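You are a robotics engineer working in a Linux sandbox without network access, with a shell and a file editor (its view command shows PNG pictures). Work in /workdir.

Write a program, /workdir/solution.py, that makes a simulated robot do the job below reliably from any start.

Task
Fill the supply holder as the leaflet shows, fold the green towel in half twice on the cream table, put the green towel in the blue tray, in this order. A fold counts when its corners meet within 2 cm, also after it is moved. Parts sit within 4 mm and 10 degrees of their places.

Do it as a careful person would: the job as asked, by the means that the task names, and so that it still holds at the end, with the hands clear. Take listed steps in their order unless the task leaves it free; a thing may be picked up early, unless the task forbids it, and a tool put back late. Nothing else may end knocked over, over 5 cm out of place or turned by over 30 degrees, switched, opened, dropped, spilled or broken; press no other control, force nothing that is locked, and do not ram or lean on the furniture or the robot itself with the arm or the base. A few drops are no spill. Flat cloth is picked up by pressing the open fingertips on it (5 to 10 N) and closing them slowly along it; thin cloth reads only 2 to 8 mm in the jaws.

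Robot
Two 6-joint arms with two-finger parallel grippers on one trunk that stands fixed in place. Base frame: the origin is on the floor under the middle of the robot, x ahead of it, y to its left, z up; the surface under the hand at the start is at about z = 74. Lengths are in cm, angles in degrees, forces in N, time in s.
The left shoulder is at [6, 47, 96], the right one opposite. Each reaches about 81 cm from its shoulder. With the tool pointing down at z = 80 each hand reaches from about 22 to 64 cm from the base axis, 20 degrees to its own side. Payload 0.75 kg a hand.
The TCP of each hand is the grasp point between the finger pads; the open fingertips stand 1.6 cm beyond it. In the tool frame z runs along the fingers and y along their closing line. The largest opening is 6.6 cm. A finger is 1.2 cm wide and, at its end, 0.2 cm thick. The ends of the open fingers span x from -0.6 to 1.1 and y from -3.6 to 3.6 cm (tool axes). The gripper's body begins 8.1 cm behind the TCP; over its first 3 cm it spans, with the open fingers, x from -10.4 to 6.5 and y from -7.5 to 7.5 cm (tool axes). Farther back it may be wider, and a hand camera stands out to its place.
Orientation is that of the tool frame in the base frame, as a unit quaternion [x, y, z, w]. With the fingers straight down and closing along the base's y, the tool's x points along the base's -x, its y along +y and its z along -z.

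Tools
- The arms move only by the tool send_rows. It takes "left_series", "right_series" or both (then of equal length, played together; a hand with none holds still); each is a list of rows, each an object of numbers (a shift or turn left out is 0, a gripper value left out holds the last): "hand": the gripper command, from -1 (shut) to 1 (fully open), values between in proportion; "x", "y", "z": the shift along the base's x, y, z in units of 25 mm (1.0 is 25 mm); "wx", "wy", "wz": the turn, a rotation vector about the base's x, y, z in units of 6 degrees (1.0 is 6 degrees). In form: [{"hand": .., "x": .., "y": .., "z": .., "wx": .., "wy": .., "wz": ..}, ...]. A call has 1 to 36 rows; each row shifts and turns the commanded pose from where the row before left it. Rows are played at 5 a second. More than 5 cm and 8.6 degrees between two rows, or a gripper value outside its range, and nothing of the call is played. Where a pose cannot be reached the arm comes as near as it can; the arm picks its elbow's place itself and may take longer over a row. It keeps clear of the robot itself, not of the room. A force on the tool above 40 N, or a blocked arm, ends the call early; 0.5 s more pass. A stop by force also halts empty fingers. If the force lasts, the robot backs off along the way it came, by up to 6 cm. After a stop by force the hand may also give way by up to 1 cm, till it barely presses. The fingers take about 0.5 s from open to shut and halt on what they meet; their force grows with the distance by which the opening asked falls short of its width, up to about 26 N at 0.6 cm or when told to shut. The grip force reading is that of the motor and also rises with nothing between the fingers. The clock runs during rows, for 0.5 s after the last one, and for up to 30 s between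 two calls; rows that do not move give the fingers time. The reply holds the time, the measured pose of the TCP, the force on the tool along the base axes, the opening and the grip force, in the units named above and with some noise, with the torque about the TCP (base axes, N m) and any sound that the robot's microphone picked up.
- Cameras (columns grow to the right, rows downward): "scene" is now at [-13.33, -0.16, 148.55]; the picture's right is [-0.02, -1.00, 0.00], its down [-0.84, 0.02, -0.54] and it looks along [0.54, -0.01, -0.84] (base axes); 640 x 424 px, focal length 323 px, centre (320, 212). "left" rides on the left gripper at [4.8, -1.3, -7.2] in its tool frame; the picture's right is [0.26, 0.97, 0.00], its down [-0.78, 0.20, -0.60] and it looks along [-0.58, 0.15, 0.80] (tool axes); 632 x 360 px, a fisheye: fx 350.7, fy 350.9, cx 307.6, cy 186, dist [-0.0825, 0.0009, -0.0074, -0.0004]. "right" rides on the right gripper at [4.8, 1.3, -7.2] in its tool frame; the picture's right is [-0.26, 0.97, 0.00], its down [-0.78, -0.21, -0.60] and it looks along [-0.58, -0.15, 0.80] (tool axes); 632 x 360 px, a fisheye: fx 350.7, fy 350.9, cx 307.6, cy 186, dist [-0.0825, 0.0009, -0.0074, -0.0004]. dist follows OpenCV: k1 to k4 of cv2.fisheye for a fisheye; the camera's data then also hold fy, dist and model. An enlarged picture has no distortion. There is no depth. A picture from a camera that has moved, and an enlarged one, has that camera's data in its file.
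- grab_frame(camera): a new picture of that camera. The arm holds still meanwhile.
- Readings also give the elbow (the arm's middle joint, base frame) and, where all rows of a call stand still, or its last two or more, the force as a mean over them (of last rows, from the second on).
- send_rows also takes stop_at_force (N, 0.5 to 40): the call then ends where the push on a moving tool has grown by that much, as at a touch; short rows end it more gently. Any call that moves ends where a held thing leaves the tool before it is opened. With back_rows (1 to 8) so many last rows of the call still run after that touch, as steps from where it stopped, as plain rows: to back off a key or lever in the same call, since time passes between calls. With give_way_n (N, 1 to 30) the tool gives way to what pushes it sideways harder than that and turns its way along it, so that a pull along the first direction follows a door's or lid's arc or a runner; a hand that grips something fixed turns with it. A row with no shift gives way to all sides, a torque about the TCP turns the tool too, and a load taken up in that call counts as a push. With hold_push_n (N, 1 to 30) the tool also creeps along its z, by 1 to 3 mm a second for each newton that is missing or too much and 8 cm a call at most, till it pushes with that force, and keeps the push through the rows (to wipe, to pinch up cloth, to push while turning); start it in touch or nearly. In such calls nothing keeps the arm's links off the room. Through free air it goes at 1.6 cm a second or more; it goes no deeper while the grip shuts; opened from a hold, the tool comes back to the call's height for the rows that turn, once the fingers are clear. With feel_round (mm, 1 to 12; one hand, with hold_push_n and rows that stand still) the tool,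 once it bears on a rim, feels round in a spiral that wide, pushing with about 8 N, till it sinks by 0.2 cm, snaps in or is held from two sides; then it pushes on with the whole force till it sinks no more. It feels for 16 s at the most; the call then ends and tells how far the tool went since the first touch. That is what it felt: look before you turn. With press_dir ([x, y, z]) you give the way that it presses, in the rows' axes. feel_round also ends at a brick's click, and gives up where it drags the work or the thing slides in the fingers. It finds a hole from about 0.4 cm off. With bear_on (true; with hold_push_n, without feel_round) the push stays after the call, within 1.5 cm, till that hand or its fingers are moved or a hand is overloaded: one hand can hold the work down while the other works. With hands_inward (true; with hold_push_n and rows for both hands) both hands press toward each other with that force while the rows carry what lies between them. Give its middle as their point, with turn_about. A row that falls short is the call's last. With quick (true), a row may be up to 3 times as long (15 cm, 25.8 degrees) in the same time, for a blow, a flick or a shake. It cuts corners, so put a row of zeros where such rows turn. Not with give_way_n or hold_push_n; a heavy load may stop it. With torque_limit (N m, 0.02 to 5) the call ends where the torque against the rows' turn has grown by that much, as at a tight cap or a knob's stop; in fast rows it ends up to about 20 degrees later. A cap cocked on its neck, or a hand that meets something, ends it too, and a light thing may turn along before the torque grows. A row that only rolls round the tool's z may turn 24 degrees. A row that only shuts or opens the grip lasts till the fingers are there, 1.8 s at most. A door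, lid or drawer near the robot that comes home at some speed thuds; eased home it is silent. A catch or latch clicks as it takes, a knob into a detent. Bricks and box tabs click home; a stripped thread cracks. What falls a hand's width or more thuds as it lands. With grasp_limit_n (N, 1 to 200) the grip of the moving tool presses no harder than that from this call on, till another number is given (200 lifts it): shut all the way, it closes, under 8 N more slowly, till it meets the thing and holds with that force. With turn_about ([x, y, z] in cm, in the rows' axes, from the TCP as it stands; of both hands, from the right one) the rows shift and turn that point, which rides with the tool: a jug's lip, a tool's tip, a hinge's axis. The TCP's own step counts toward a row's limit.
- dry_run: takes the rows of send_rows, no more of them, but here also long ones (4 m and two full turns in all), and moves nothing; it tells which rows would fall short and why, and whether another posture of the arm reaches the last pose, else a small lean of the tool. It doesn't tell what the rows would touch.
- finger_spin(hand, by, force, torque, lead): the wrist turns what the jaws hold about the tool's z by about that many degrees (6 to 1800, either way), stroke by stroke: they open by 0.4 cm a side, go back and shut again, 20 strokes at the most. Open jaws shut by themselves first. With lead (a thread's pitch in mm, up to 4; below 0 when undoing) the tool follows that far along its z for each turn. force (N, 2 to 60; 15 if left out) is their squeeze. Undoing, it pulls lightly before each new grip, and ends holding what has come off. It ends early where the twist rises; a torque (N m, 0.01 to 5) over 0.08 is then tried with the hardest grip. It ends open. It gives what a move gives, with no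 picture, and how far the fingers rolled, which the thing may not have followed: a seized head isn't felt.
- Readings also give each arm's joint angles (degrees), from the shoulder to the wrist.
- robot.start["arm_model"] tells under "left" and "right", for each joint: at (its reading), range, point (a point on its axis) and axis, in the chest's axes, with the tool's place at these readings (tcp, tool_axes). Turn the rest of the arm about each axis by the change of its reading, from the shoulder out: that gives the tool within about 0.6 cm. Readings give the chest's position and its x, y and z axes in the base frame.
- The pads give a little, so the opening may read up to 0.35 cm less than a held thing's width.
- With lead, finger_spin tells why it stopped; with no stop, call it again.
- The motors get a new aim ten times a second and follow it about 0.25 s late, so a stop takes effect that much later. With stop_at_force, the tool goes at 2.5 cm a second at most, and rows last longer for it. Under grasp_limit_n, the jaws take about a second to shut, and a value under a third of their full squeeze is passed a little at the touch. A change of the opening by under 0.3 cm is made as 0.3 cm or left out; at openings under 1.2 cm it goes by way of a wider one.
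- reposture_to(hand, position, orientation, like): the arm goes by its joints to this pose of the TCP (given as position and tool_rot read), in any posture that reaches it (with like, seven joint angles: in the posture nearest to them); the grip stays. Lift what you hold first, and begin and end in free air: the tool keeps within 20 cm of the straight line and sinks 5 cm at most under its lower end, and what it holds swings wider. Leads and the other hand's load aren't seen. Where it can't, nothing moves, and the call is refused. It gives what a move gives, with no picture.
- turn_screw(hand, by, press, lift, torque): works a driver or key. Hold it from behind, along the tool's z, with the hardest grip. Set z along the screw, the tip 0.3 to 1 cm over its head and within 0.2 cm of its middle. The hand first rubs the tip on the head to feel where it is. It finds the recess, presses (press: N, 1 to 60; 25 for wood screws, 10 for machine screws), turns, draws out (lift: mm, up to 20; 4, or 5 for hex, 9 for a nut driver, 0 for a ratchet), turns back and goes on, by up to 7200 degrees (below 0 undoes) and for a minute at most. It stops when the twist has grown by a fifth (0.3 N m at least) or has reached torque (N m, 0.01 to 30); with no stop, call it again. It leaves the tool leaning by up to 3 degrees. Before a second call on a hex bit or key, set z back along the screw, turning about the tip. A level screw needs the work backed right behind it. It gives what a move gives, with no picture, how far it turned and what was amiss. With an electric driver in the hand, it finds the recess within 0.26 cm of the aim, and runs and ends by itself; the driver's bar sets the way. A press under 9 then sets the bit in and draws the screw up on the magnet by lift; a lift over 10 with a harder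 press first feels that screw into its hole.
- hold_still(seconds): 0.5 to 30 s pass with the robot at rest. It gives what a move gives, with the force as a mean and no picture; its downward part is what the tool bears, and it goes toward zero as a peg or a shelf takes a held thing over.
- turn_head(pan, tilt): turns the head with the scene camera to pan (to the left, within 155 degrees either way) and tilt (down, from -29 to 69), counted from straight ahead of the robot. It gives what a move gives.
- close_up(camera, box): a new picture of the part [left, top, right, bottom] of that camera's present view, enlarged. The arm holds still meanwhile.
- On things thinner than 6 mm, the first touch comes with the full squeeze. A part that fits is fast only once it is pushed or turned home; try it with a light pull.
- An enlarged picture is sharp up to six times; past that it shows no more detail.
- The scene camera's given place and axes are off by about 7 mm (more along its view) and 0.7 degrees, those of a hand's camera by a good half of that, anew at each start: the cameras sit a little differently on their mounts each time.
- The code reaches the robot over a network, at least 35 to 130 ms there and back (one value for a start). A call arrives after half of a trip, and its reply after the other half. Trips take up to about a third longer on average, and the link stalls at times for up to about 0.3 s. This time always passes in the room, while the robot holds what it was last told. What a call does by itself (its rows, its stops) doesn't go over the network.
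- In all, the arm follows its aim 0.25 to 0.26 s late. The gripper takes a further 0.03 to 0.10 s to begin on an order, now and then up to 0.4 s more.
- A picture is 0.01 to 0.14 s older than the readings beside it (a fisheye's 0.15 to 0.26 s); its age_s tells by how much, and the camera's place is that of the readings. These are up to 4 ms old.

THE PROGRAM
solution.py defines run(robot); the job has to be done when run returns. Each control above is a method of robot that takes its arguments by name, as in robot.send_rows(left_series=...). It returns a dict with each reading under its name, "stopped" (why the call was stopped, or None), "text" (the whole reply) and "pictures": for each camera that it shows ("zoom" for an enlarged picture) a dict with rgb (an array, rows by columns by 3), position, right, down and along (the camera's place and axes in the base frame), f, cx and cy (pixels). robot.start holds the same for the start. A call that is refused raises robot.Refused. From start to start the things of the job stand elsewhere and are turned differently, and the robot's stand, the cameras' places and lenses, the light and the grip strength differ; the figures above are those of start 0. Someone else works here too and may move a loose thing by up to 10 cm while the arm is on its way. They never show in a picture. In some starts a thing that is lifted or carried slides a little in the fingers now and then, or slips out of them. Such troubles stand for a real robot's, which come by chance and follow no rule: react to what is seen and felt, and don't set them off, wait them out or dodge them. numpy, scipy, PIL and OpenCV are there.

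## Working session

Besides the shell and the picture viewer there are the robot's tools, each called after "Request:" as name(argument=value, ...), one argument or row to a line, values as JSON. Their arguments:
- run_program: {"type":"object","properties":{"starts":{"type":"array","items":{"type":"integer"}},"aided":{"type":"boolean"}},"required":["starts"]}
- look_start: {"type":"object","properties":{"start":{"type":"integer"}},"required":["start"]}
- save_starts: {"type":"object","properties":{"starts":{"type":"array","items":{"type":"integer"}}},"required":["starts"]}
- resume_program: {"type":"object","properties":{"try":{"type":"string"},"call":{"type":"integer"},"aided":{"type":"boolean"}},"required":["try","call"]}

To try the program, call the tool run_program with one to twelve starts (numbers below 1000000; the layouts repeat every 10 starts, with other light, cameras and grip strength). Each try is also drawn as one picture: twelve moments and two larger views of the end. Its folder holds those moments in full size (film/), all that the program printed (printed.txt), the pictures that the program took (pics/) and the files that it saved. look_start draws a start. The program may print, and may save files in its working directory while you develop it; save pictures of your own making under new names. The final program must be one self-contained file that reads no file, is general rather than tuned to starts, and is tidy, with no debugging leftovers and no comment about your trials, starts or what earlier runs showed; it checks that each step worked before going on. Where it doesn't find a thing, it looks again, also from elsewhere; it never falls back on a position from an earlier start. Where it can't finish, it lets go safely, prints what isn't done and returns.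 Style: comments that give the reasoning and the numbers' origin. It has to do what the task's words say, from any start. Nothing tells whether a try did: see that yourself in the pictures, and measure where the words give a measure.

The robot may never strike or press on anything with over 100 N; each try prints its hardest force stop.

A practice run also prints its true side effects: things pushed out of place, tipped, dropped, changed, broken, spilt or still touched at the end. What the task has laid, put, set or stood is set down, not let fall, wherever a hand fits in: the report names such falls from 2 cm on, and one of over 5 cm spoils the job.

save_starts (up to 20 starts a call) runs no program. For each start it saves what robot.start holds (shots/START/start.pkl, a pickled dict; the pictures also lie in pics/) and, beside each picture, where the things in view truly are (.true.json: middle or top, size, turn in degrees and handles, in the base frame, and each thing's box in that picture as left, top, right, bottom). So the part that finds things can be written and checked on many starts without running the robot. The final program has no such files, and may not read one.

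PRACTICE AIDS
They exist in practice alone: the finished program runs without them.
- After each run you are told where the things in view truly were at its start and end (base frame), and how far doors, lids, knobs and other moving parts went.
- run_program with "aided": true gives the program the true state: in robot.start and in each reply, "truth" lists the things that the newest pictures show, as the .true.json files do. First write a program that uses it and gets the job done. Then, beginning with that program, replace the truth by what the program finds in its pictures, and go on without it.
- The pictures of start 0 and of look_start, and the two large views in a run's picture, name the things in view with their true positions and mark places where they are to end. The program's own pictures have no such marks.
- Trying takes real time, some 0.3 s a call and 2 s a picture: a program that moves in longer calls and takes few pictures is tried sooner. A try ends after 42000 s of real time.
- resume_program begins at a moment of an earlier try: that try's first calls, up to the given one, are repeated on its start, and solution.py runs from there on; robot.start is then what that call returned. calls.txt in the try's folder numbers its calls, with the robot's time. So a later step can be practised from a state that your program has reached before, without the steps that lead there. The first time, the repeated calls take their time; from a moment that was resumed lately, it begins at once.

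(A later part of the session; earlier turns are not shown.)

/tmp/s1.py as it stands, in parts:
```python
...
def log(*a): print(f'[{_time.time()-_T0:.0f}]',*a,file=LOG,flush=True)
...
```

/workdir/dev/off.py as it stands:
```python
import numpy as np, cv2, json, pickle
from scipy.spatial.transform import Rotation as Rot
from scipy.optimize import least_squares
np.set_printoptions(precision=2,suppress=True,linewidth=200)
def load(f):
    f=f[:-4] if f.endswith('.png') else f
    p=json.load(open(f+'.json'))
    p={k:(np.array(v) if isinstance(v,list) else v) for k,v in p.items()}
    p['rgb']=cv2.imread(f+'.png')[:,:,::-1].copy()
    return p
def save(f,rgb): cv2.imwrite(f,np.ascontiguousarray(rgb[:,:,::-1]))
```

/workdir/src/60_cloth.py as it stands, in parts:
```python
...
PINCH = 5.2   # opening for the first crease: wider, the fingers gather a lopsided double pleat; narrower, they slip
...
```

```bash
cd /workdir && cat > dev/t_grip.py <<'E'
import glob,re,sys,numpy as np
def C(l):
    m=re.search(r'\+(\[\[.*\]\]) max (\S+) top (\S+)',l); return (np.array(eval(m.group(1))),float(m.group(2)),m.group(3)) if m else None
rows=[]
for n in sys.argv[1:]:
  for d in sorted(glob.glob(f'runs/{n}_*')):
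    try: L=open(d+'/log.txt').read().split('\n')
    except: continue
    k=[i for i,l in enumerate(L) if 'SW level' in l]
    e=[l for l in L if 'SNAP END' in l]
    if len(k)<2 or not e: continue
    L=L[k[-1]:]; pin=float(re.search(r' in (\S+)',L[0]).group(1))
    lv=C([l for l in L if 'REC level' in l][0]); sh=C([l for l in L if 'REC shut' in l][0]); en=C(e[-1])
    if not lv or not en: continue
    pe=float(re.search(r' in (\S+)',[l for l in L if 'SW end' in l][0]).group(1))
    w=[float(re.search(r'\), (\S+)\)\]',l).group(1)) for l in L if 'carried' in l]
    c=lv[0]; f=lambda c:' '.join('%4.1f'%v for v in c)
    rows.append((pin+c[0,1],f"{d[5:8]} {d[-3:]} pin {pin:.2f}>{pe:.2f} top {pin+c[0,1]:.2f} L1 {pin+c[1,1]:.2f} L4 {pin+c[2,1]:.2f} lat {f(c[:,0])} | z {f(sh[0][:,2])} w {w[-1]:.2f} | {f(en[0][0][:2])}, {f(en[0][1][:2])}, {f(en[0][2][:2])} ={en[1]} {'' if en[1]<2 else 'BAD'}"))
for r in sorted(rows): print(r[1])
E
python3 dev/t_grip.py 074 075 076 077 078 079 080
```

```text
078 305 pin 5.56>5.59 top 3.36 L1 5.56 L4 3.26 lat  6.9  1.1 -0.7 | z -1.2  1.7 -1.7 w 0.93 | -2.9 -7.9,  0.2 -1.2, -2.4  0.4 =8.4 BAD
079 322 pin 6.01>6.22 top 3.81 L1 4.71 L4 3.41 lat -0.6  0.2 -1.2 | z  1.8  1.9 -0.3 w 0.81 |  8.2 -12.0, -1.2 -22.6,  0.3 -3.2 =22.6 BAD
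076 314 pin 5.85>6.05 top 3.95 L1 3.95 L4 3.75 lat -0.4  1.1 -0.1 | z  2.2  3.8 -0.1 w 0.40 |  1.4 -1.0,  0.5  0.5, 14.8 -0.9 =14.8 BAD
079 308 pin 5.86>6.21 top 4.26 L1 3.76 L4 4.36 lat -0.8 -0.7  1.7 | z  3.4  3.6 -0.2 w 0.38 | -2.1 -0.1, -1.9  0.2, 15.0 -1.2 =17.1 BAD
074 303 pin 5.77>6.02 top 4.27 L1 4.17 L4 4.47 lat -0.6 -0.1  0.5 | z  3.2  3.6  0.3 w 0.42 | -0.4 -0.6, -0.3  0.0,  2.1 -0.5 =3.2 BAD
080 337 pin 5.28>5.43 top 4.28 L1 3.88 L4 3.48 lat  0.1  0.2  0.0 | z  3.0  3.2  0.2 w 0.33 |  0.6 -0.1,  0.8  0.5, 14.5 -1.0 =14.6 BAD
080 340 pin 5.72>6.10 top 4.52 L1 4.12 L4 4.22 lat  0.0  0.1  0.3 | z  3.2  3.2 -0.2 w 0.35 |  0.8 -0.4,  1.0 -0.6, 17.6 -3.8 =18.0 BAD
079 327 pin 5.63>5.79 top 4.53 L1 4.13 L4 4.23 lat -0.3 -0.4  0.2 | z  3.1  3.1 -0.2 w 0.38 |  0.4  0.5,  0.5 -0.1,  3.8  2.9 =4.8 BAD
077 314 pin 5.86>6.20 top 4.56 L1 4.46 L4 4.26 lat  0.1  0.3  0.2 | z  3.9  4.6 -0.5 w 0.49 |  0.1  0.5,  0.0  1.1,  2.1  0.4 =2.7 BAD
074 307 pin 5.77>5.93 top 4.57 L1 4.57 L4 4.57 lat  0.0  0.0  0.0 | z  3.6  3.9 -0.5 w 0.42 |  0.0 -0.2, -0.1 -0.1,  2.2 -0.5 =2.8 BAD
075 315 pin 5.78>5.98 top 4.58 L1 4.38 L4 4.38 lat -0.2  0.4  0.4 | z  3.7  4.0 -0.7 w 0.52 |  0.2 -0.2,  0.0  0.5,  1.5  0.7 =1.7 
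079 314 pin 5.78>5.93 top 4.58 L1 3.98 L4 4.18 lat -0.5 -0.5 -0.3 | z  2.4  2.9  0.2 w 0.36 |  1.2 -0.7,  1.1 -0.6,  3.4 -0.4 =3.4 BAD
080 331 pin 5.72>5.57 top 4.62 L1 4.12 L4 3.92 lat -0.2 -0.3  0.1 | z  3.0  3.2  0.6 w 0.40 |  0.3 -0.5,  0.5 -0.9,  3.3 -2.3 =4.0 BAD
080 334 pin 5.64>5.86 top 4.64 L1 4.34 L4 4.34 lat  0.0 -0.1  0.2 | z  2.8  2.9  0.0 w 0.37 |  0.3 -0.2,  0.2 -0.3,  1.8 -0.9 =2.0 BAD
080 339 pin 5.54>5.80 top 4.64 L1 4.34 L4 4.34 lat -0.1 -0.3  0.2 | z  2.4  3.4  0.1 w 0.38 |  0.7  1.0,  1.3 -0.1,  2.4 -2.7 =4.1 BAD
076 319 pin 5.78>5.91 top 4.68 L1 4.38 L4 4.68 lat -0.8 -0.6  0.8 | z  3.4  3.4 -0.6 w 0.52 |  0.4 -0.8,  0.2 -0.5,  2.9  3.0 =4.5 BAD
077 307 pin 5.49>5.80 top 4.69 L1 4.29 L4 4.09 lat  0.4  0.6  0.1 | z  0.4  4.0 -0.8 w 0.48 |  0.2  0.5,  0.2  1.0,  1.6  0.2 =1.8 
079 328 pin 5.78>5.94 top 4.78 L1 4.38 L4 4.48 lat -0.2 -0.2  0.6 | z  3.9  4.1 -0.4 w 0.46 |  0.4 -0.1,  0.4  0.1,  1.5  0.7 =1.7 
074 306 pin 5.72>5.94 top 4.82 L1 4.52 L4 4.52 lat  0.1  0.5  0.3 | z  3.4  3.6 -1.1 w 0.48 |  0.3  0.0,  0.2  0.4,  1.5  0.4 =1.6 
079 329 pin 5.73>6.10 top 4.83 L1 4.33 L4 4.23 lat  0.4  0.5  0.4 | z  4.0  3.0  0.7 w 0.45 |  0.7  0.1,  2.4 -0.8,  2.4 -0.8 =2.7 BAD
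079 324 pin 5.74>6.21 top 4.84 L1 4.24 L4 4.24 lat -0.2  0.2  0.4 | z  3.5  3.8  0.2 w 0.41 | -0.7  0.8, -0.6  1.3,  1.9  0.9 =2.7 BAD
080 332 pin 5.65>5.89 top 4.85 L1 4.45 L4 4.15 lat  0.0  0.1  0.3 | z  4.2  4.4  1.2 w 0.47 |  0.8 -0.5,  0.9 -0.3,  1.5  0.1 =1.5 
074 302 pin 5.78>5.66 top 4.88 L1 4.48 L4 4.48 lat -0.6 -0.4  0.2 | z  0.3  4.0 -1.2 w 0.43 |  0.3 -0.4,  0.2  0.1,  1.6  0.5 =1.9 
080 341 pin 5.78>6.15 top 4.88 L1 4.48 L4 4.28 lat -0.2 -0.1  0.4 | z  4.0  4.2 -0.1 w 0.46 |  0.8 -0.2,  1.1 -0.2,  1.4 -0.1 =1.4 
076 235 pin 5.92>6.24 top 4.92 L1 4.42 L4 4.92 lat -0.2 -0.1  0.5 | z  3.5  3.6 -0.8 w 0.46 |  0.1  0.0,  0.1  0.2,  1.5  0.6 =1.6 
077 311 pin 5.92>6.21 top 4.92 L1 4.52 L4 4.52 lat  0.7  1.1  0.1 | z  3.6  3.6 -0.8 w 0.44 |  0.1  0.6,  0.2  1.1,  1.9 -0.4 =2.9 BAD
074 301 pin 5.75>6.15 top 4.95 L1 4.65 L4 4.45 lat -0.3  0.2  0.4 | z  0.5  4.0 -1.3 w 0.41 |  0.4 -0.3,  0.2  0.5,  1.6  0.7 =2.1 BAD
080 335 pin 5.77>6.04 top 4.97 L1 4.67 L4 4.47 lat -0.1 -0.2  0.1 | z  0.6  4.5 -0.6 w 0.47 |  0.8 -0.1,  0.9  0.1,  1.4 -0.3 =1.4 
074 304 pin 5.83>6.07 top 5.03 L1 4.83 L4 4.63 lat -0.5  0.0  0.5 | z  0.3  4.5 -0.7 w 0.55 |  0.1 -0.5,  0.0  0.3,  1.5  0.5 =1.9 
077 313 pin 5.84>6.00 top 5.04 L1 4.64 L4 4.54 lat  0.8  0.9  0.3 | z  0.2  4.5 -0.4 w 0.52 |  0.3  0.7,  0.2  1.4,  1.6  0.8 =1.8 
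076 307 pin 5.99>6.34 top 5.09 L1 4.59 L4 4.89 lat  0.1  0.0  0.3 | z  3.5  3.3 -1.0 w 0.45 |  0.3 -0.1,  0.2  0.1,  1.5  0.6 =1.6 
078 303 pin 5.99>6.61 top 5.09 L1 4.49 L4 4.39 lat  2.3 -0.6  0.5 | z  0.1  1.6  0.8 w 0.54 |  0.4  2.4,  0.5 -1.4,  1.4  0.3 =3.8 BAD
079 326 pin 5.80>5.93 top 5.10 L1 4.60 L4 4.40 lat  0.3  0.5  0.3 | z  0.4  4.0 -0.7 w 0.53 |  0.3  0.3,  0.6  0.9,  1.6  0.5 =1.7 
077 319 pin 5.91>6.27 top 5.11 L1 4.81 L4 4.51 lat  0.2  0.6  0.3 | z  0.5  4.5 -0.6 w 0.47 |  0.2  0.5,  0.2  1.2,  1.6  0.4 =1.8 
074 300 pin 5.62>5.77 top 5.12 L1 4.82 L4 4.42 lat -0.2  0.2  0.5 | z  0.2  1.2 -0.7 w 0.59 |  0.4 -0.1,  0.4  0.8,  1.5  0.8 =1.7 
076 310 pin 5.92>6.17 top 5.12 L1 4.82 L4 5.32 lat -0.1  0.1  1.2 | z  0.2  4.5 -0.6 w 0.51 |  0.2 -0.2,  0.1  0.2,  1.6  1.4 =2.2 BAD
074 305 pin 5.73>5.89 top 5.13 L1 4.83 L4 4.43 lat -0.1  0.4  0.2 | z  0.3  1.9 -0.6 w 0.47 |  0.3  0.0,  0.5  1.1,  1.6  0.8 =1.8 
080 338 pin 5.75>5.99 top 5.15 L1 4.85 L4 4.45 lat  0.1  0.1  0.2 | z  0.3  0.5 -0.8 w 0.66 |  0.8  0.3,  1.1  0.2,  1.7 -0.3 =1.7 
077 310 pin 5.87>6.48 top 5.17 L1 4.77 L4 4.27 lat  0.6  1.1  0.1 | z  0.2  4.9 -0.1 w 0.61 |  0.2  0.7, -0.1  1.9,  1.7  0.8 =2.2 BAD
076 313 pin 5.88>6.06 top 5.18 L1 4.98 L4 4.88 lat -0.1  0.0  0.8 | z  0.4  1.7 -0.8 w 0.52 |  0.5 -0.5,  0.8 -0.3,  1.3  0.2 =1.3 
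075 317 pin 5.90>5.88 top 5.20 L1 4.80 L4 5.00 lat  0.4  0.4  0.1 | z  0.3  4.4 -0.4 w 0.52 |  0.2  0.5,  0.1  1.0,  1.5  0.6 =1.6 
079 320 pin 5.91>6.29 top 5.21 L1 4.81 L4 4.31 lat  0.1  0.3  0.3 | z  0.6  4.7 -0.5 w 0.50 |  0.0  0.4, -0.2  1.0,  1.5  0.6 =1.9 
079 325 pin 5.85>5.99 top 5.25 L1 4.75 L4 4.55 lat -0.1  0.0  0.3 | z  0.1  4.5 -0.6 w 0.53 |  0.2  0.0,  0.0  0.7,  1.6  0.8 =1.8 
080 330 pin 5.88>6.09 top 5.28 L1 4.68 L4 4.48 lat  0.0 -0.4  0.0 | z  0.3  4.5 -0.1 w 0.50 |  0.7  0.4,  1.2  0.1,  1.7  0.0 =1.7 
078 301 pin 5.90>6.15 top 5.30 L1 4.80 L4 4.50 lat -0.2 -0.1  0.4 | z  0.5  4.7 -0.2 w 0.47 | -13.4 -4.3, -10.6 -4.4,  3.3 -6.1 =32.0 BAD
075 314 pin 5.91>6.44 top 5.31 L1 5.21 L4 4.71 lat -0.1  0.9  0.3 | z  0.4  5.0  0.0 w 0.52 |  0.2  0.2, -0.1  1.6,  1.7  0.9 =2.1 BAD
077 235 pin 5.74>5.87 top 5.34 L1 4.84 L4 4.44 lat  0.3  0.3  0.3 | z  0.2  4.5 -0.4 w 0.56 |  0.0  0.3, -0.1  1.1,  1.1  0.8 =1.4 
080 336 pin 5.85>6.32 top 5.35 L1 4.85 L4 4.55 lat  0.2  0.0  0.3 | z  0.2  2.5 -0.5 w 0.54 | -1.1  0.2, -1.5  0.3,  0.1  1.3 =1.9 
076 303 pin 5.96>6.37 top 5.36 L1 4.76 L4 4.56 lat -0.2  0.0  0.3 | z  0.2  4.5 -0.7 w 0.51 |  0.3 -0.3,  0.1  0.4,  1.6  0.4 =1.8 
075 313 pin 5.79>6.08 top 5.39 L1 4.59 L4 5.09 lat  0.0  1.5  1.5 | z  0.4  4.4 -0.2 w 0.52 |  0.0  0.2,  0.3  1.5,  1.8  2.3 =2.9 BAD
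078 306 pin 5.59>5.70 top 5.39 L1 4.99 L4 4.19 lat  0.9  1.4  0.5 | z  1.0  2.4 -0.8 w 0.51 | -0.8  1.0, -0.6  1.1, -8.7 -6.3 =11.1 BAD
080 333 pin 5.89>6.33 top 5.59 L1 5.19 L4 4.59 lat  0.2  0.0  0.2 | z  0.2  4.2 -0.5 w 0.48 |  0.7  0.3,  0.9  0.8,  1.6 -1.1 =2.2 BAD
079 321 pin 5.81>5.91 top 5.61 L1 5.11 L4 4.31 lat  0.3  0.5 -0.1 | z  0.2  5.1 -0.1 w 0.46 | -2.1  1.5, -2.6  2.3,  0.8  1.2 =3.6 BAD
075 310 pin 5.77>5.90 top 5.67 L1 5.27 L4 4.47 lat  0.5  0.9  0.3 | z  0.2  5.0  0.7 w 0.42 | -1.2  0.5, -1.5  1.3,  1.6  0.6 =3.3 BAD
075 311 pin 5.77>6.03 top 5.67 L1 4.97 L4 5.47 lat -0.1  0.0  1.2 | z  0.3  5.0  0.0 w 0.53 | -1.3 -0.4, -1.3 -0.4, -0.4  1.9 =2.5 BAD
078 307 pin 5.60>5.53 top 5.70 L1 5.40 L4 4.10 lat  0.1 -0.2  0.1 | z  0.1  0.3 -0.3 w 0.50 |  0.7  0.9,  1.0  0.7, -6.1 -1.6 =7.5 BAD
077 302 pin 5.93>5.96 top 5.73 L1 5.23 L4 4.23 lat  0.2  0.1 -0.8 | z  0.2  1.4 -0.5 w 0.43 | -2.9  0.3, -3.0  0.9,  1.5  1.9 =4.7 BAD
075 318 pin 5.96>6.35 top 5.76 L1 5.56 L4 4.86 lat  0.2  0.6  0.5 | z  0.4  2.0 -1.0 w 0.70 |  0.3  0.0,  0.3  0.7,  1.6  0.5 =1.7 
078 300 pin 6.11>6.33 top 5.81 L1 5.21 L4 4.51 lat  0.1  0.0  0.4 | z -0.1  4.5  0.7 w 0.53 |  0.2  0.4,  0.1  0.5,  1.5  0.9 =1.8 
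076 311 pin 5.89>6.01 top 5.89 L1 5.49 L4 4.49 lat  0.3  0.8  0.3 | z  0.6  2.3 -0.4 w 0.37 | -1.2  0.0, -1.0  0.8, 15.4 -2.5 =17.1 BAD
078 314 pin 6.10>6.63 top 5.90 L1 6.40 L4 4.00 lat  0.2  1.4  0.2 | z  0.5  5.1  0.0 w 0.50 | -3.5  0.8, -5.4  2.2, 10.0 -1.5 =15.8 BAD
078 311 pin 6.03>6.28 top 5.93 L1 5.43 L4 4.53 lat  0.8  1.2  0.4 | z  0.8  4.8 -0.3 w 0.44 | -1.1  0.2, -1.2  0.4, 13.7 -1.0 =15.0 BAD
078 309 pin 6.04>6.43 top 6.04 L1 4.74 L4 4.64 lat -0.1  0.4  0.6 | z  0.1  3.1 -0.3 w 0.45 | -1.1  0.5, -1.1  0.5,  1.5  1.6 =3.7 BAD
078 304 pin 6.16>6.73 top 6.06 L1 5.56 L4 4.86 lat  0.1  0.3  0.4 | z  0.5  1.7 -0.6 w 0.55 |  0.3  0.1,  0.4  0.5,  1.7  0.6 =1.8 
078 302 pin 6.26>6.37 top 6.26 L1 5.96 L4 4.96 lat  0.1  0.2  0.2 | z  0.0  2.2 -0.4 w 0.43 | -2.9  0.3, -2.3 -0.2, 13.8 -0.4 =16.7 BAD
075 319 pin 6.02>6.40 top 6.32 L1 4.12 L4 5.22 lat  0.7  2.1  1.1 | z  1.1  3.2  0.7 w 0.44 |  0.4  1.1,  2.7  1.2,  1.2  0.5 =3.1 BAD
079 323 pin 5.88>6.30 top 6.38 L1 5.58 L4 4.48 lat  1.3  0.5  0.4 | z  0.6  3.1 -0.2 w 0.43 | -1.4  1.7, -0.6  0.3,  1.5  0.3 =3.2 BAD
```

```bash
cd /workdir
cp src/60_cloth.py dev/cloth_080.py; ls runs/080_start336 runs/080_start336/film; sed -n 1,205p src/40_survey.py
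```

```text
runs/080_start336:
cal.pkl
calls.txt
film
film.png
k001.jpg
k002.jpg
k003.jpg
k004.jpg
k005.jpg
k006.jpg
k007.jpg
k008.jpg
k009.jpg
k010.jpg
k011.jpg
log.txt
pics
printed.txt
rec.pkl
scn.pkl
solution.py

runs/080_start336/film:
00_0s.png
01_12s.png
02_36s.png
03_46s.png
04_73s.png
05_94s.png
06_115s.png
07_136s.png
08_160s.png
09_181s.png
10_215s.png
11_245s.png

# ---------------------------------------------------------------- finding the things

WORK_AREA = ([15, -65], [100, 65])                # the table top as far as the arms reach, and some more
OVERVIEW = [[22, 56, TABLE], [22, -50, TABLE], [90, 60, TABLE + 14], [90, -50, TABLE]]
HEAD_VIEWS = [(5, 50), (20, 46), (-10, 54)]       # pan and tilt; the first shows all of WORK_AREA
TOWEL_SIZE = np.array([28.0, 40.0])               # flat, along x and y (measured in the scene camera's pictures)


class Leaflet(Solid):
    """The leaflet as an obstacle: a sheet of 43 by 29 cm that leans back by at least 15 degrees."""

    def __init__(self, left, right):
        """From the lower corners of its last drawing; its foot ends 1.7 cm before and beside the right one."""
        along = unit(left - right)
        back = np.cross(along, UP)
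        super().__init__(at(right - 1.7 * (along + back), TABLE), np.column_stack([back, along, UP]) @ rot([0, 15, 0]))

    def gap(self, points):
        return box_gap(points, [0, 0, -5], [20, 43, 29])


def block(low, high):
    """The eight corners of a box."""
    return np.array(list(itertools.product(*zip(low, high))), float)


def rectangles(view, colour, z, size):
    """Patches of a colour that might be a level rectangle of this size (long, short), the likeliest first:
    the middle of each, and axes with x along its long side."""
    plan, found = Plan(*WORK_AREA, 0.3, z), []
    for contour in blobs(plan.draw(view, colour_map(view, colour)) > 0.4, close=2, least=0.4 * np.prod(size) / 0.09):
        middle, sides, angle = cv2.minAreaRect(contour)
        misfit = norm(np.log(np.sort(sides)[::-1] * plan.cell / size)) + 1 - cv2.contourArea(contour) / np.prod(sides)
        yaw = angle + (90 if sides[1] > sides[0] else 0)
        found.append((misfit, at(plan.place(middle), TABLE), rot([0, 0, (yaw + 90) % 180 - 90])))
    return [f[1:] for f in sorted(found, key=lambda f: f[0]) if f[0] < 1.0]


def fit_in_scene(view, thing):
    """The thing moved to where a scene picture shows it, and the share of its edges found there.

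    Its known size tells its distance, so its height over the table shows the camera's own error.
    """
    start = rough_shift(view, thing, 1.6)
    change, share = align(view, thing, [0.5, 0.5, 6, 2, 2, 1.5], (12, 8, 6, 4, 3, 2), start=start)
    return thing.moved(change, thing.pos), share


def find_holder(rig, overview):
    size = [Holder.WIDTH, Holder.DEPTH]
    for middle, _ in rectangles(overview, "wood", TABLE + 1, size)[:3]:
        view = rig.zoom(middle + block([-11, -15, 0], [11, 15, 4]))
        for middle, axes in rectangles(view, "wood", TABLE + 1, size)[:1]:
            ways = [axes @ rot([0, 0, turn]) for turn in (90, -90)]
            holder, share = max((fit_in_scene(view, Holder(middle - way[:, 0] * size[1] / 2, way)) for way in ways),
                                key=lambda fit: fit[1])
            if share > 0.5:
                return holder
    return None


def find_tray(rig, overview):
    for middle, _ in rectangles(overview, "blue", TABLE + 2, 2 * Tray.HALF + 1)[:2]:
        view = rig.zoom(middle + block([-19, -16, 0], [19, 16, 4]))
        for middle, axes in rectangles(view, "blue", TABLE + 2, 2 * Tray.HALF + 1)[:1]:
            tray, share = fit_in_scene(view, Tray(middle, axes))
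            if share > 0.4:
                return tray
    return None


def find_table_edge(rig, overview):
    """x of the table's near edge in front of the robot, or of as much of it as the robot's stand lets be seen."""
    plan = Plan([15, -22], [60, 22], 0.25, TABLE)
    top = cv2.morphologyEx((plan.draw(overview, colour_map(overview, "cream")) > 0.5).astype(np.uint8), cv2.MORPH_OPEN, disc(1))
    return plan.low[0] + plan.cell * np.percentile(top.argmax(1)[top.any(1)], 30) if top.any() else None


def read_panel(view, contour):
    """If the patch is the leaflet's drawing of the filled holder from above: which part is at which seat,
    and the leaflet."""
    hull = cv2.convexHull(contour)
    corners = cv2.approxPolyDP(hull, 0.04 * cv2.arcLength(hull, True), True)[:, 0].astype(np.float32)
    if len(corners) != 4 or cv2.contourArea(corners) < 0.85 * cv2.contourArea(hull):
        return None
    corners = corners[[np.argmax(corners @ way) for way in ([-1, 1], [1, 1], [1, -1], [-1, -1])]]
    half, depth = Holder.WIDTH / 2, Holder.DEPTH   # the drawing has the pockets at the bottom, the pegs at the top
    to_picture = cv2.getPerspectiveTransform(np.float32([[0, half], [0, -half], [depth, -half], [depth, half]]), corners)
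    seats = Holder.PEGS + Holder.POCKETS
    match = np.zeros((len(PARTS), len(seats)))
    for (i, part), (j, seat) in itertools.product(enumerate(PARTS), enumerate(seats)):
        on_peg = j < len(Holder.PEGS)
        if on_peg == part.name.endswith("spool") and (on_peg or part.radius < seat[2]):
            circle = ring([*seat[:2], 0], 0.3 if part.top_radius < 1 else 0.72 * part.radius)[:, :2]
            uv = cv2.perspectiveTransform(circle[None].astype(np.float32), to_picture)[0]
            shade = sample(colour_map(view, part.colour), uv)
            if part.colour == "orange":   # the bottle's white shoulder is larger than its cap, and not like wood
                uv = cv2.perspectiveTransform(ring([*seat[:2], 0], 1.15)[None, :, :2].astype(np.float32), to_picture)[0]
                shade = np.minimum(sample(colour_map(view, "white") + colour_map(view, "cream"), uv), 1)
            match[i, j] = shade.mean()
    chosen = linear_sum_assignment(-match)
    if np.sort(match[chosen])[1] < 0.4 or match[chosen].min() == 0:   # five clear ones also settle the sixth
        return None
    return {PARTS[i].name: seats[j] for i, j in zip(*chosen)}, Leaflet(*view.on_plane(corners[:2], TABLE + 2.3))


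def find_leaflet(rig, overview):
    """The seat of each part as the leaflet shows it, and the leaflet itself; None if it cannot be read."""
    def drawings(view, least):
        for contour in blobs(colour_map(view, "wood") > 0.3, close=1, least=least):
            shape = filled(cv2.convexHull(contour), view.rgb.shape)
            size = np.sqrt(shape.sum())
            around = cv2.dilate(shape, disc(0.15 * size + 1)) > cv2.dilate(shape, disc(0.05 * size))
            if colour_map(view, "white")[around].mean() > 0.4:
                yield contour

    found = list(drawings(overview, 60))
    if not found:
        return None
    view = rig.zoom(overview.on_plane(np.vstack(found), TABLE), margin=18)
    pixels = view.rgb.reshape(-1, 3)
    view.maps["table"] = np.median(pixels[pixels.min(1) > np.median(pixels.min(1))], axis=0) * CREAM / PAPER
    return next(filter(None, (read_panel(view, contour) for contour in drawings(view, 1000))), None)


class Towel:
    """The towel as a scene picture shows it from above: its green pattern, its outline, and the outline's
    corners (near left, near right, far right, far left)."""

    def __init__(self, view, rough):
        self.view, self.plan = view, Plan(rough.min(0) - 12, rough.max(0) + 12, 0.1, TABLE + 0.1)
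        self.pattern = self.plan.draw(view, greenness(view.rgb))
        checks = filled(blobs(self.pattern > 0.05, close=10)[0], self.plan.shape)
        # Its pale stripes reach up to 0.7 cm beyond the green checks, and are a tenth greener than the table.
        top = blur(self.plan.draw(view, view.rgb), 0.8) + 2
        tint = np.log(top[..., 1] / top[..., 0])
        bare = self.plan.draw(view, colour_map(view, "cream")) * (1 - cv2.dilate(checks, disc(9)))
        tint -= blur(tint * bare, 20) / (blur(bare, 20) + 1e-6)
        cloth = checks | (tint > 0.06) & (top.min(2) > 30) & cv2.dilate(checks, disc(7))
        self.outline = self.plan.place(blobs(cv2.morphologyEx(cloth, cv2.MORPH_OPEN, disc(1)), close=10)[0])
        self.middle = (self.outline.min(0) + self.outline.max(0)) / 2
        angle = cv2.minAreaRect(self.outline[:, :2].astype(np.float32))[2]
        self.axes = rot([0, 0, (angle + 45) % 90 - 45])
        ways = np.array([[-1, 1, 0], [-1, -1, 0], [1, -1, 0], [1, 1, 0]]) @ self.axes.T
        self.corners = self.outline[np.argmax(self.outline @ ways.T, axis=0)]
        self.size = np.ptp(np.percentile(self.outline @ self.axes, [8, 92], axis=0), axis=0)[:2]

    def edge(self, point, way, half=1.2):
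        """Where a path 2 * half wide through point, going that way, leaves the towel."""
        offsets = self.outline - at(point, self.plan.z)
        along = offsets[np.abs(offsets @ np.cross(UP, way)) < half] @ way
        return at(point, TABLE) + way * along.max()


def find_towel(rig, overview):
    plan = Plan(*WORK_AREA, 0.3, TABLE)
    for contour in blobs(plan.draw(overview, colour_map(overview, "green")) > 0.4, close=4, least=60 / 0.09)[:1]:
        rough = plan.place(contour)
        return Towel(rig.zoom(block(rough.min(0) - [3, 3, 0], rough.max(0) + [3, 3, 2])), rough)
    return None


def look_for(rig, finder, what, overview=None):
    """Run a finder on a picture of the table; failing that, clear the view and try with the head turned."""
    found = finder(rig, overview or rig.zoom(OVERVIEW))
    for head in HEAD_VIEWS if found is None else ():
        rig.park()
        rig.aim_head(*head)
        found = finder(rig, rig.zoom(OVERVIEW))
        if found is not None:
            if head != HEAD_VIEWS[0]:
                rig.aim_head(*HEAD_VIEWS[0])
            break
    if found is None:
        raise Trouble(f"cannot find {what}")
    return found


def level_scene(rig, holder, tray, eye):
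    """Correct the scene camera, along its view and about the forward axis, so that both things stand on the table."""
    places = np.array([holder.world([Holder.DEPTH / 2, 0, 0]), tray.pos])
    along = unit(SCENE_PIVOT - eye)
    slopes = np.c_[np.radians(places[:, 1] - SCENE_PIVOT[1]), [along[2]] * 2]
    roll, shift = np.linalg.solve(slopes.T @ slopes + np.diag([0.1, 0.02]), slopes.T @ (TABLE - places[:, 2]))
    rig.scene_error = np.r_[roll, 0, 0, shift * along]
    return [thing.moved(rig.scene_error, SCENE_PIVOT).levelled() for thing in (holder, tray)]


def locate(view, part, feet, others=(), mask=None, lift=0.0):
    """The part standing at the best of these places, or None. lift is how far its height may be off."""
    part = part.posed(part.pos, np.eye(3))
    foot, score = best_foot(view, part, feet, mask)
    if score < 0.55:
        return None
    part = part.posed(foot, np.eye(3))
    pixels = view.focal[0] / norm(foot - view.pos)   # per cm
    reaches = [max(k * pixels, 2) for k in (0.4, 0.25, 0.15, 0.08, 0.05)]
    change, share = align(view, part, [0, 0, 0, 0.5, 0.5, lift], reaches, others=others, mask=mask)
    return part.moved(change, foot) if share > 0.35 else None


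def area(middle, half, z, cell=0.5):
    """A list of places on a level grid round middle."""
    return Plan(middle[:2] - half, middle[:2] + half + cell, cell, z).points.reshape(-1, 3)
```

View /workdir/runs/080_start336/film.png

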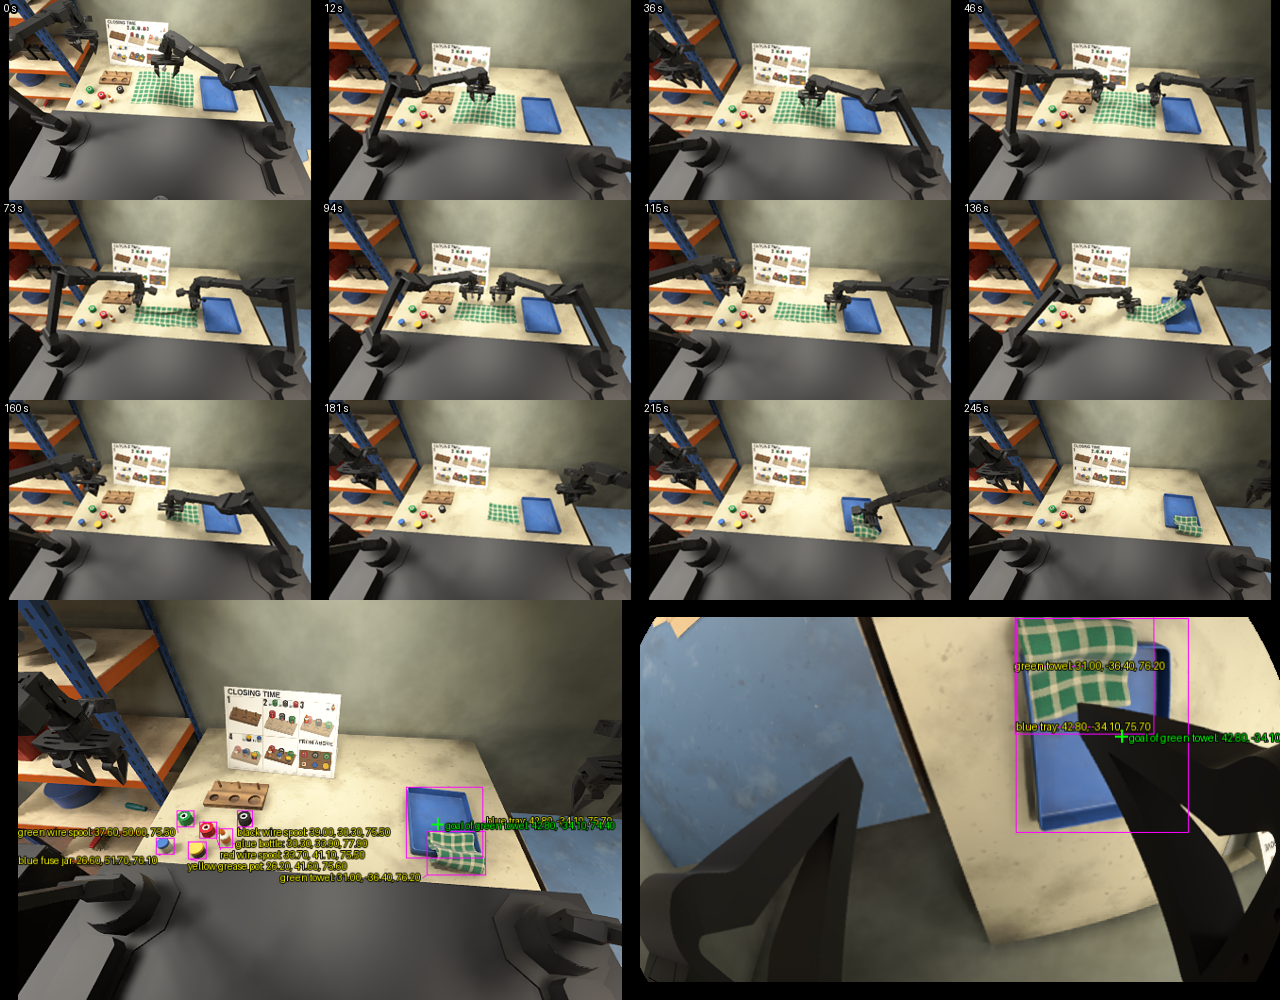

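```bash
cd /workdir && cat dev/lib.py | head -50; ls runs/080_start336/pics | tr '\n' ' '; python3 - <<'E'
import pickle,cv2,numpy as np
ims=[]
for s,i in ((336,8),(336,9),(330,8),(337,9)):
    r=pickle.load(open(f'runs/080_start{s}/rec.pkl','rb'))[i]; ims.append(r['view']['rgb'][:,:,::-1]); print(r['view']['pos'])
im=np.vstack([np.hstack(ims[:2]),np.hstack(ims[2:])])
cv2.imwrite('pics/a.png',(255*(im/255.)**0.6).astype(np.uint8))
E
```

```text
import sys,glob,pickle,json,time
sys.path.insert(0,'/workdir/dev')
from off import load,save
for _f in sorted(glob.glob('/workdir/src/[1-8]*.py')): exec(compile(open(_f).read(),_f,'exec'))
np.set_printoptions(precision=2,suppress=True,linewidth=200)
def mkview(d):
    v=View.__new__(View); v.__dict__.update(d); v.maps={}; return v
def grid(ims,cols,f='/workdir/pics/a.png',scale=1):
    h=max(i.shape[0] for i in ims);w=max(i.shape[1] for i in ims)
    ims=[np.dstack([i]*3) if i.ndim==2 else i for i in ims]
    ims=[cv2.copyMakeBorder(i.astype('u1'),0,h-i.shape[0],0,w-i.shape[1],0) for i in ims]
    ims+=[ims[0]*0]*(-len(ims)%cols)
    m=np.vstack([np.hstack(ims[i:i+cols]) for i in range(0,len(ims),cols)])
    save(f,cv2.resize(m,None,fx=scale,fy=scale,interpolation=cv2.INTER_AREA))
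def dots(im,uv,col=(0,255,255),r=0.7):
    for a in np.asarray(uv).reshape(-1,2):
        if np.all(np.abs(a)<5000): cv2.circle(im,(int(a[0]*16),int(a[1]*16)),int(r*16),col,-1,cv2.LINE_AA,4)
    return im
CC=dict(cream=(120,110,60),white=(255,255,255),wood=(200,90,200),green=(0,255,0),blue=(0,80,255),red=(255,0,0),yellow=(255,255,0),orange=(255,140,0))
def classes(v): return sum(colour_map(v,k)[...,None]*np.array(c) for k,c in CC.items()).clip(0,255)
000_left.json 000_left.png 000_right.json 000_right.png 000_scene.json 000_scene.png 005_scene.json 005_scene.png 006_zoom.json 006_zoom.png 007_zoom.json 007_zoom.png 008_zoom.json 008_zoom.png 009_zoom.json 009_zoom.png 010_zoom.json 010_zoom.png 011_zoom.json 011_zoom.png 015_left.json 015_left.png 018_left.json 018_left.png 020_left.json 020_left.png 021_zoom.json 021_zoom.png 024_zoom.json 024_zoom.png 025_zoom.json 025_zoom.png 029_right.json 029_right.png 032_right.json 032_right.png 034_right.json 034_right.png 035_zoom.json 035_zoom.png 039_right.json 039_right.png 040_zoom.json 040_zoom.png 044_right.json 044_right.png 045_zoom.json 045_zoom.png 049_left.json 049_left.png 050_zoom.json 050_zoom.png 052_right.json 052_right.png 053_zoom.json 053_zoom.png 063_zoom.json 063_zoom.png 065_zoom.json 065_zoom.png 074_zoom.json 074_zoom.png 075_zoom.json 075_zoom.png 098_zoom.json 098_zoom.png 099_zoom.json 099_zoom.png 103_zoom.json 103_zoom.png 109_right.json 109_right.png 112_right.json 112_right.png 120_zoom.json 120_zoom.png 122_zoom.json 122_zoom.png 123_zoom.json 123_zoom.png 127_zoom.json 127_zoom.png 129_right.json 129_right.png 131_right.json 131_right.png 135_zoom.json 135_zoom.png 141_right.json 141_right.png 145_zoom.json 145_zoom.png 146_zoom.json 146_zoom.png 147_zoom.json 147_zoom.png 148_zoom.json 148_zoom.png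 152_right.json 152_right.png 153_zoom.json 153_zoom.png 156_right.json 156_right.png 157_zoom.json 157_zoom.png 159_zoom.json 159_zoom.png 160_zoom.json 160_zoom.png 163_zoom.json 163_zoom.png 168_right.json 168_right.png 172_right.json 172_right.png 175_zoom.json 175_zoom.png 176_right.json 176_right.png 182_right.json 182_right.png 185_right.json 185_right.png 186_zoom.json 186_zoom.png 191_right.json 191_right.png 193_right.json 193_right.png 195_zoom.json 195_zoom.png 199_right.json 199_right.png 205_right.json 205_right.png 208_right.json 208_right.png 211_zoom.json 211_zoom.png 212_zoom.json 212_zoom.png 213_zoom.json 213_zoom.png 214_zoom.json 214_zoom.png 215_zoom.json 215_zoom.png 217_zoom.json 217_zoom.png [ 25.56463208 -42.21080514  87.67116928]
[ 25.48214497 -42.25435461  94.2780049 ]
[ 30.17962592 -42.25815423  87.78214113]
[ 39.26560675 -40.57401038  94.05872193]
```

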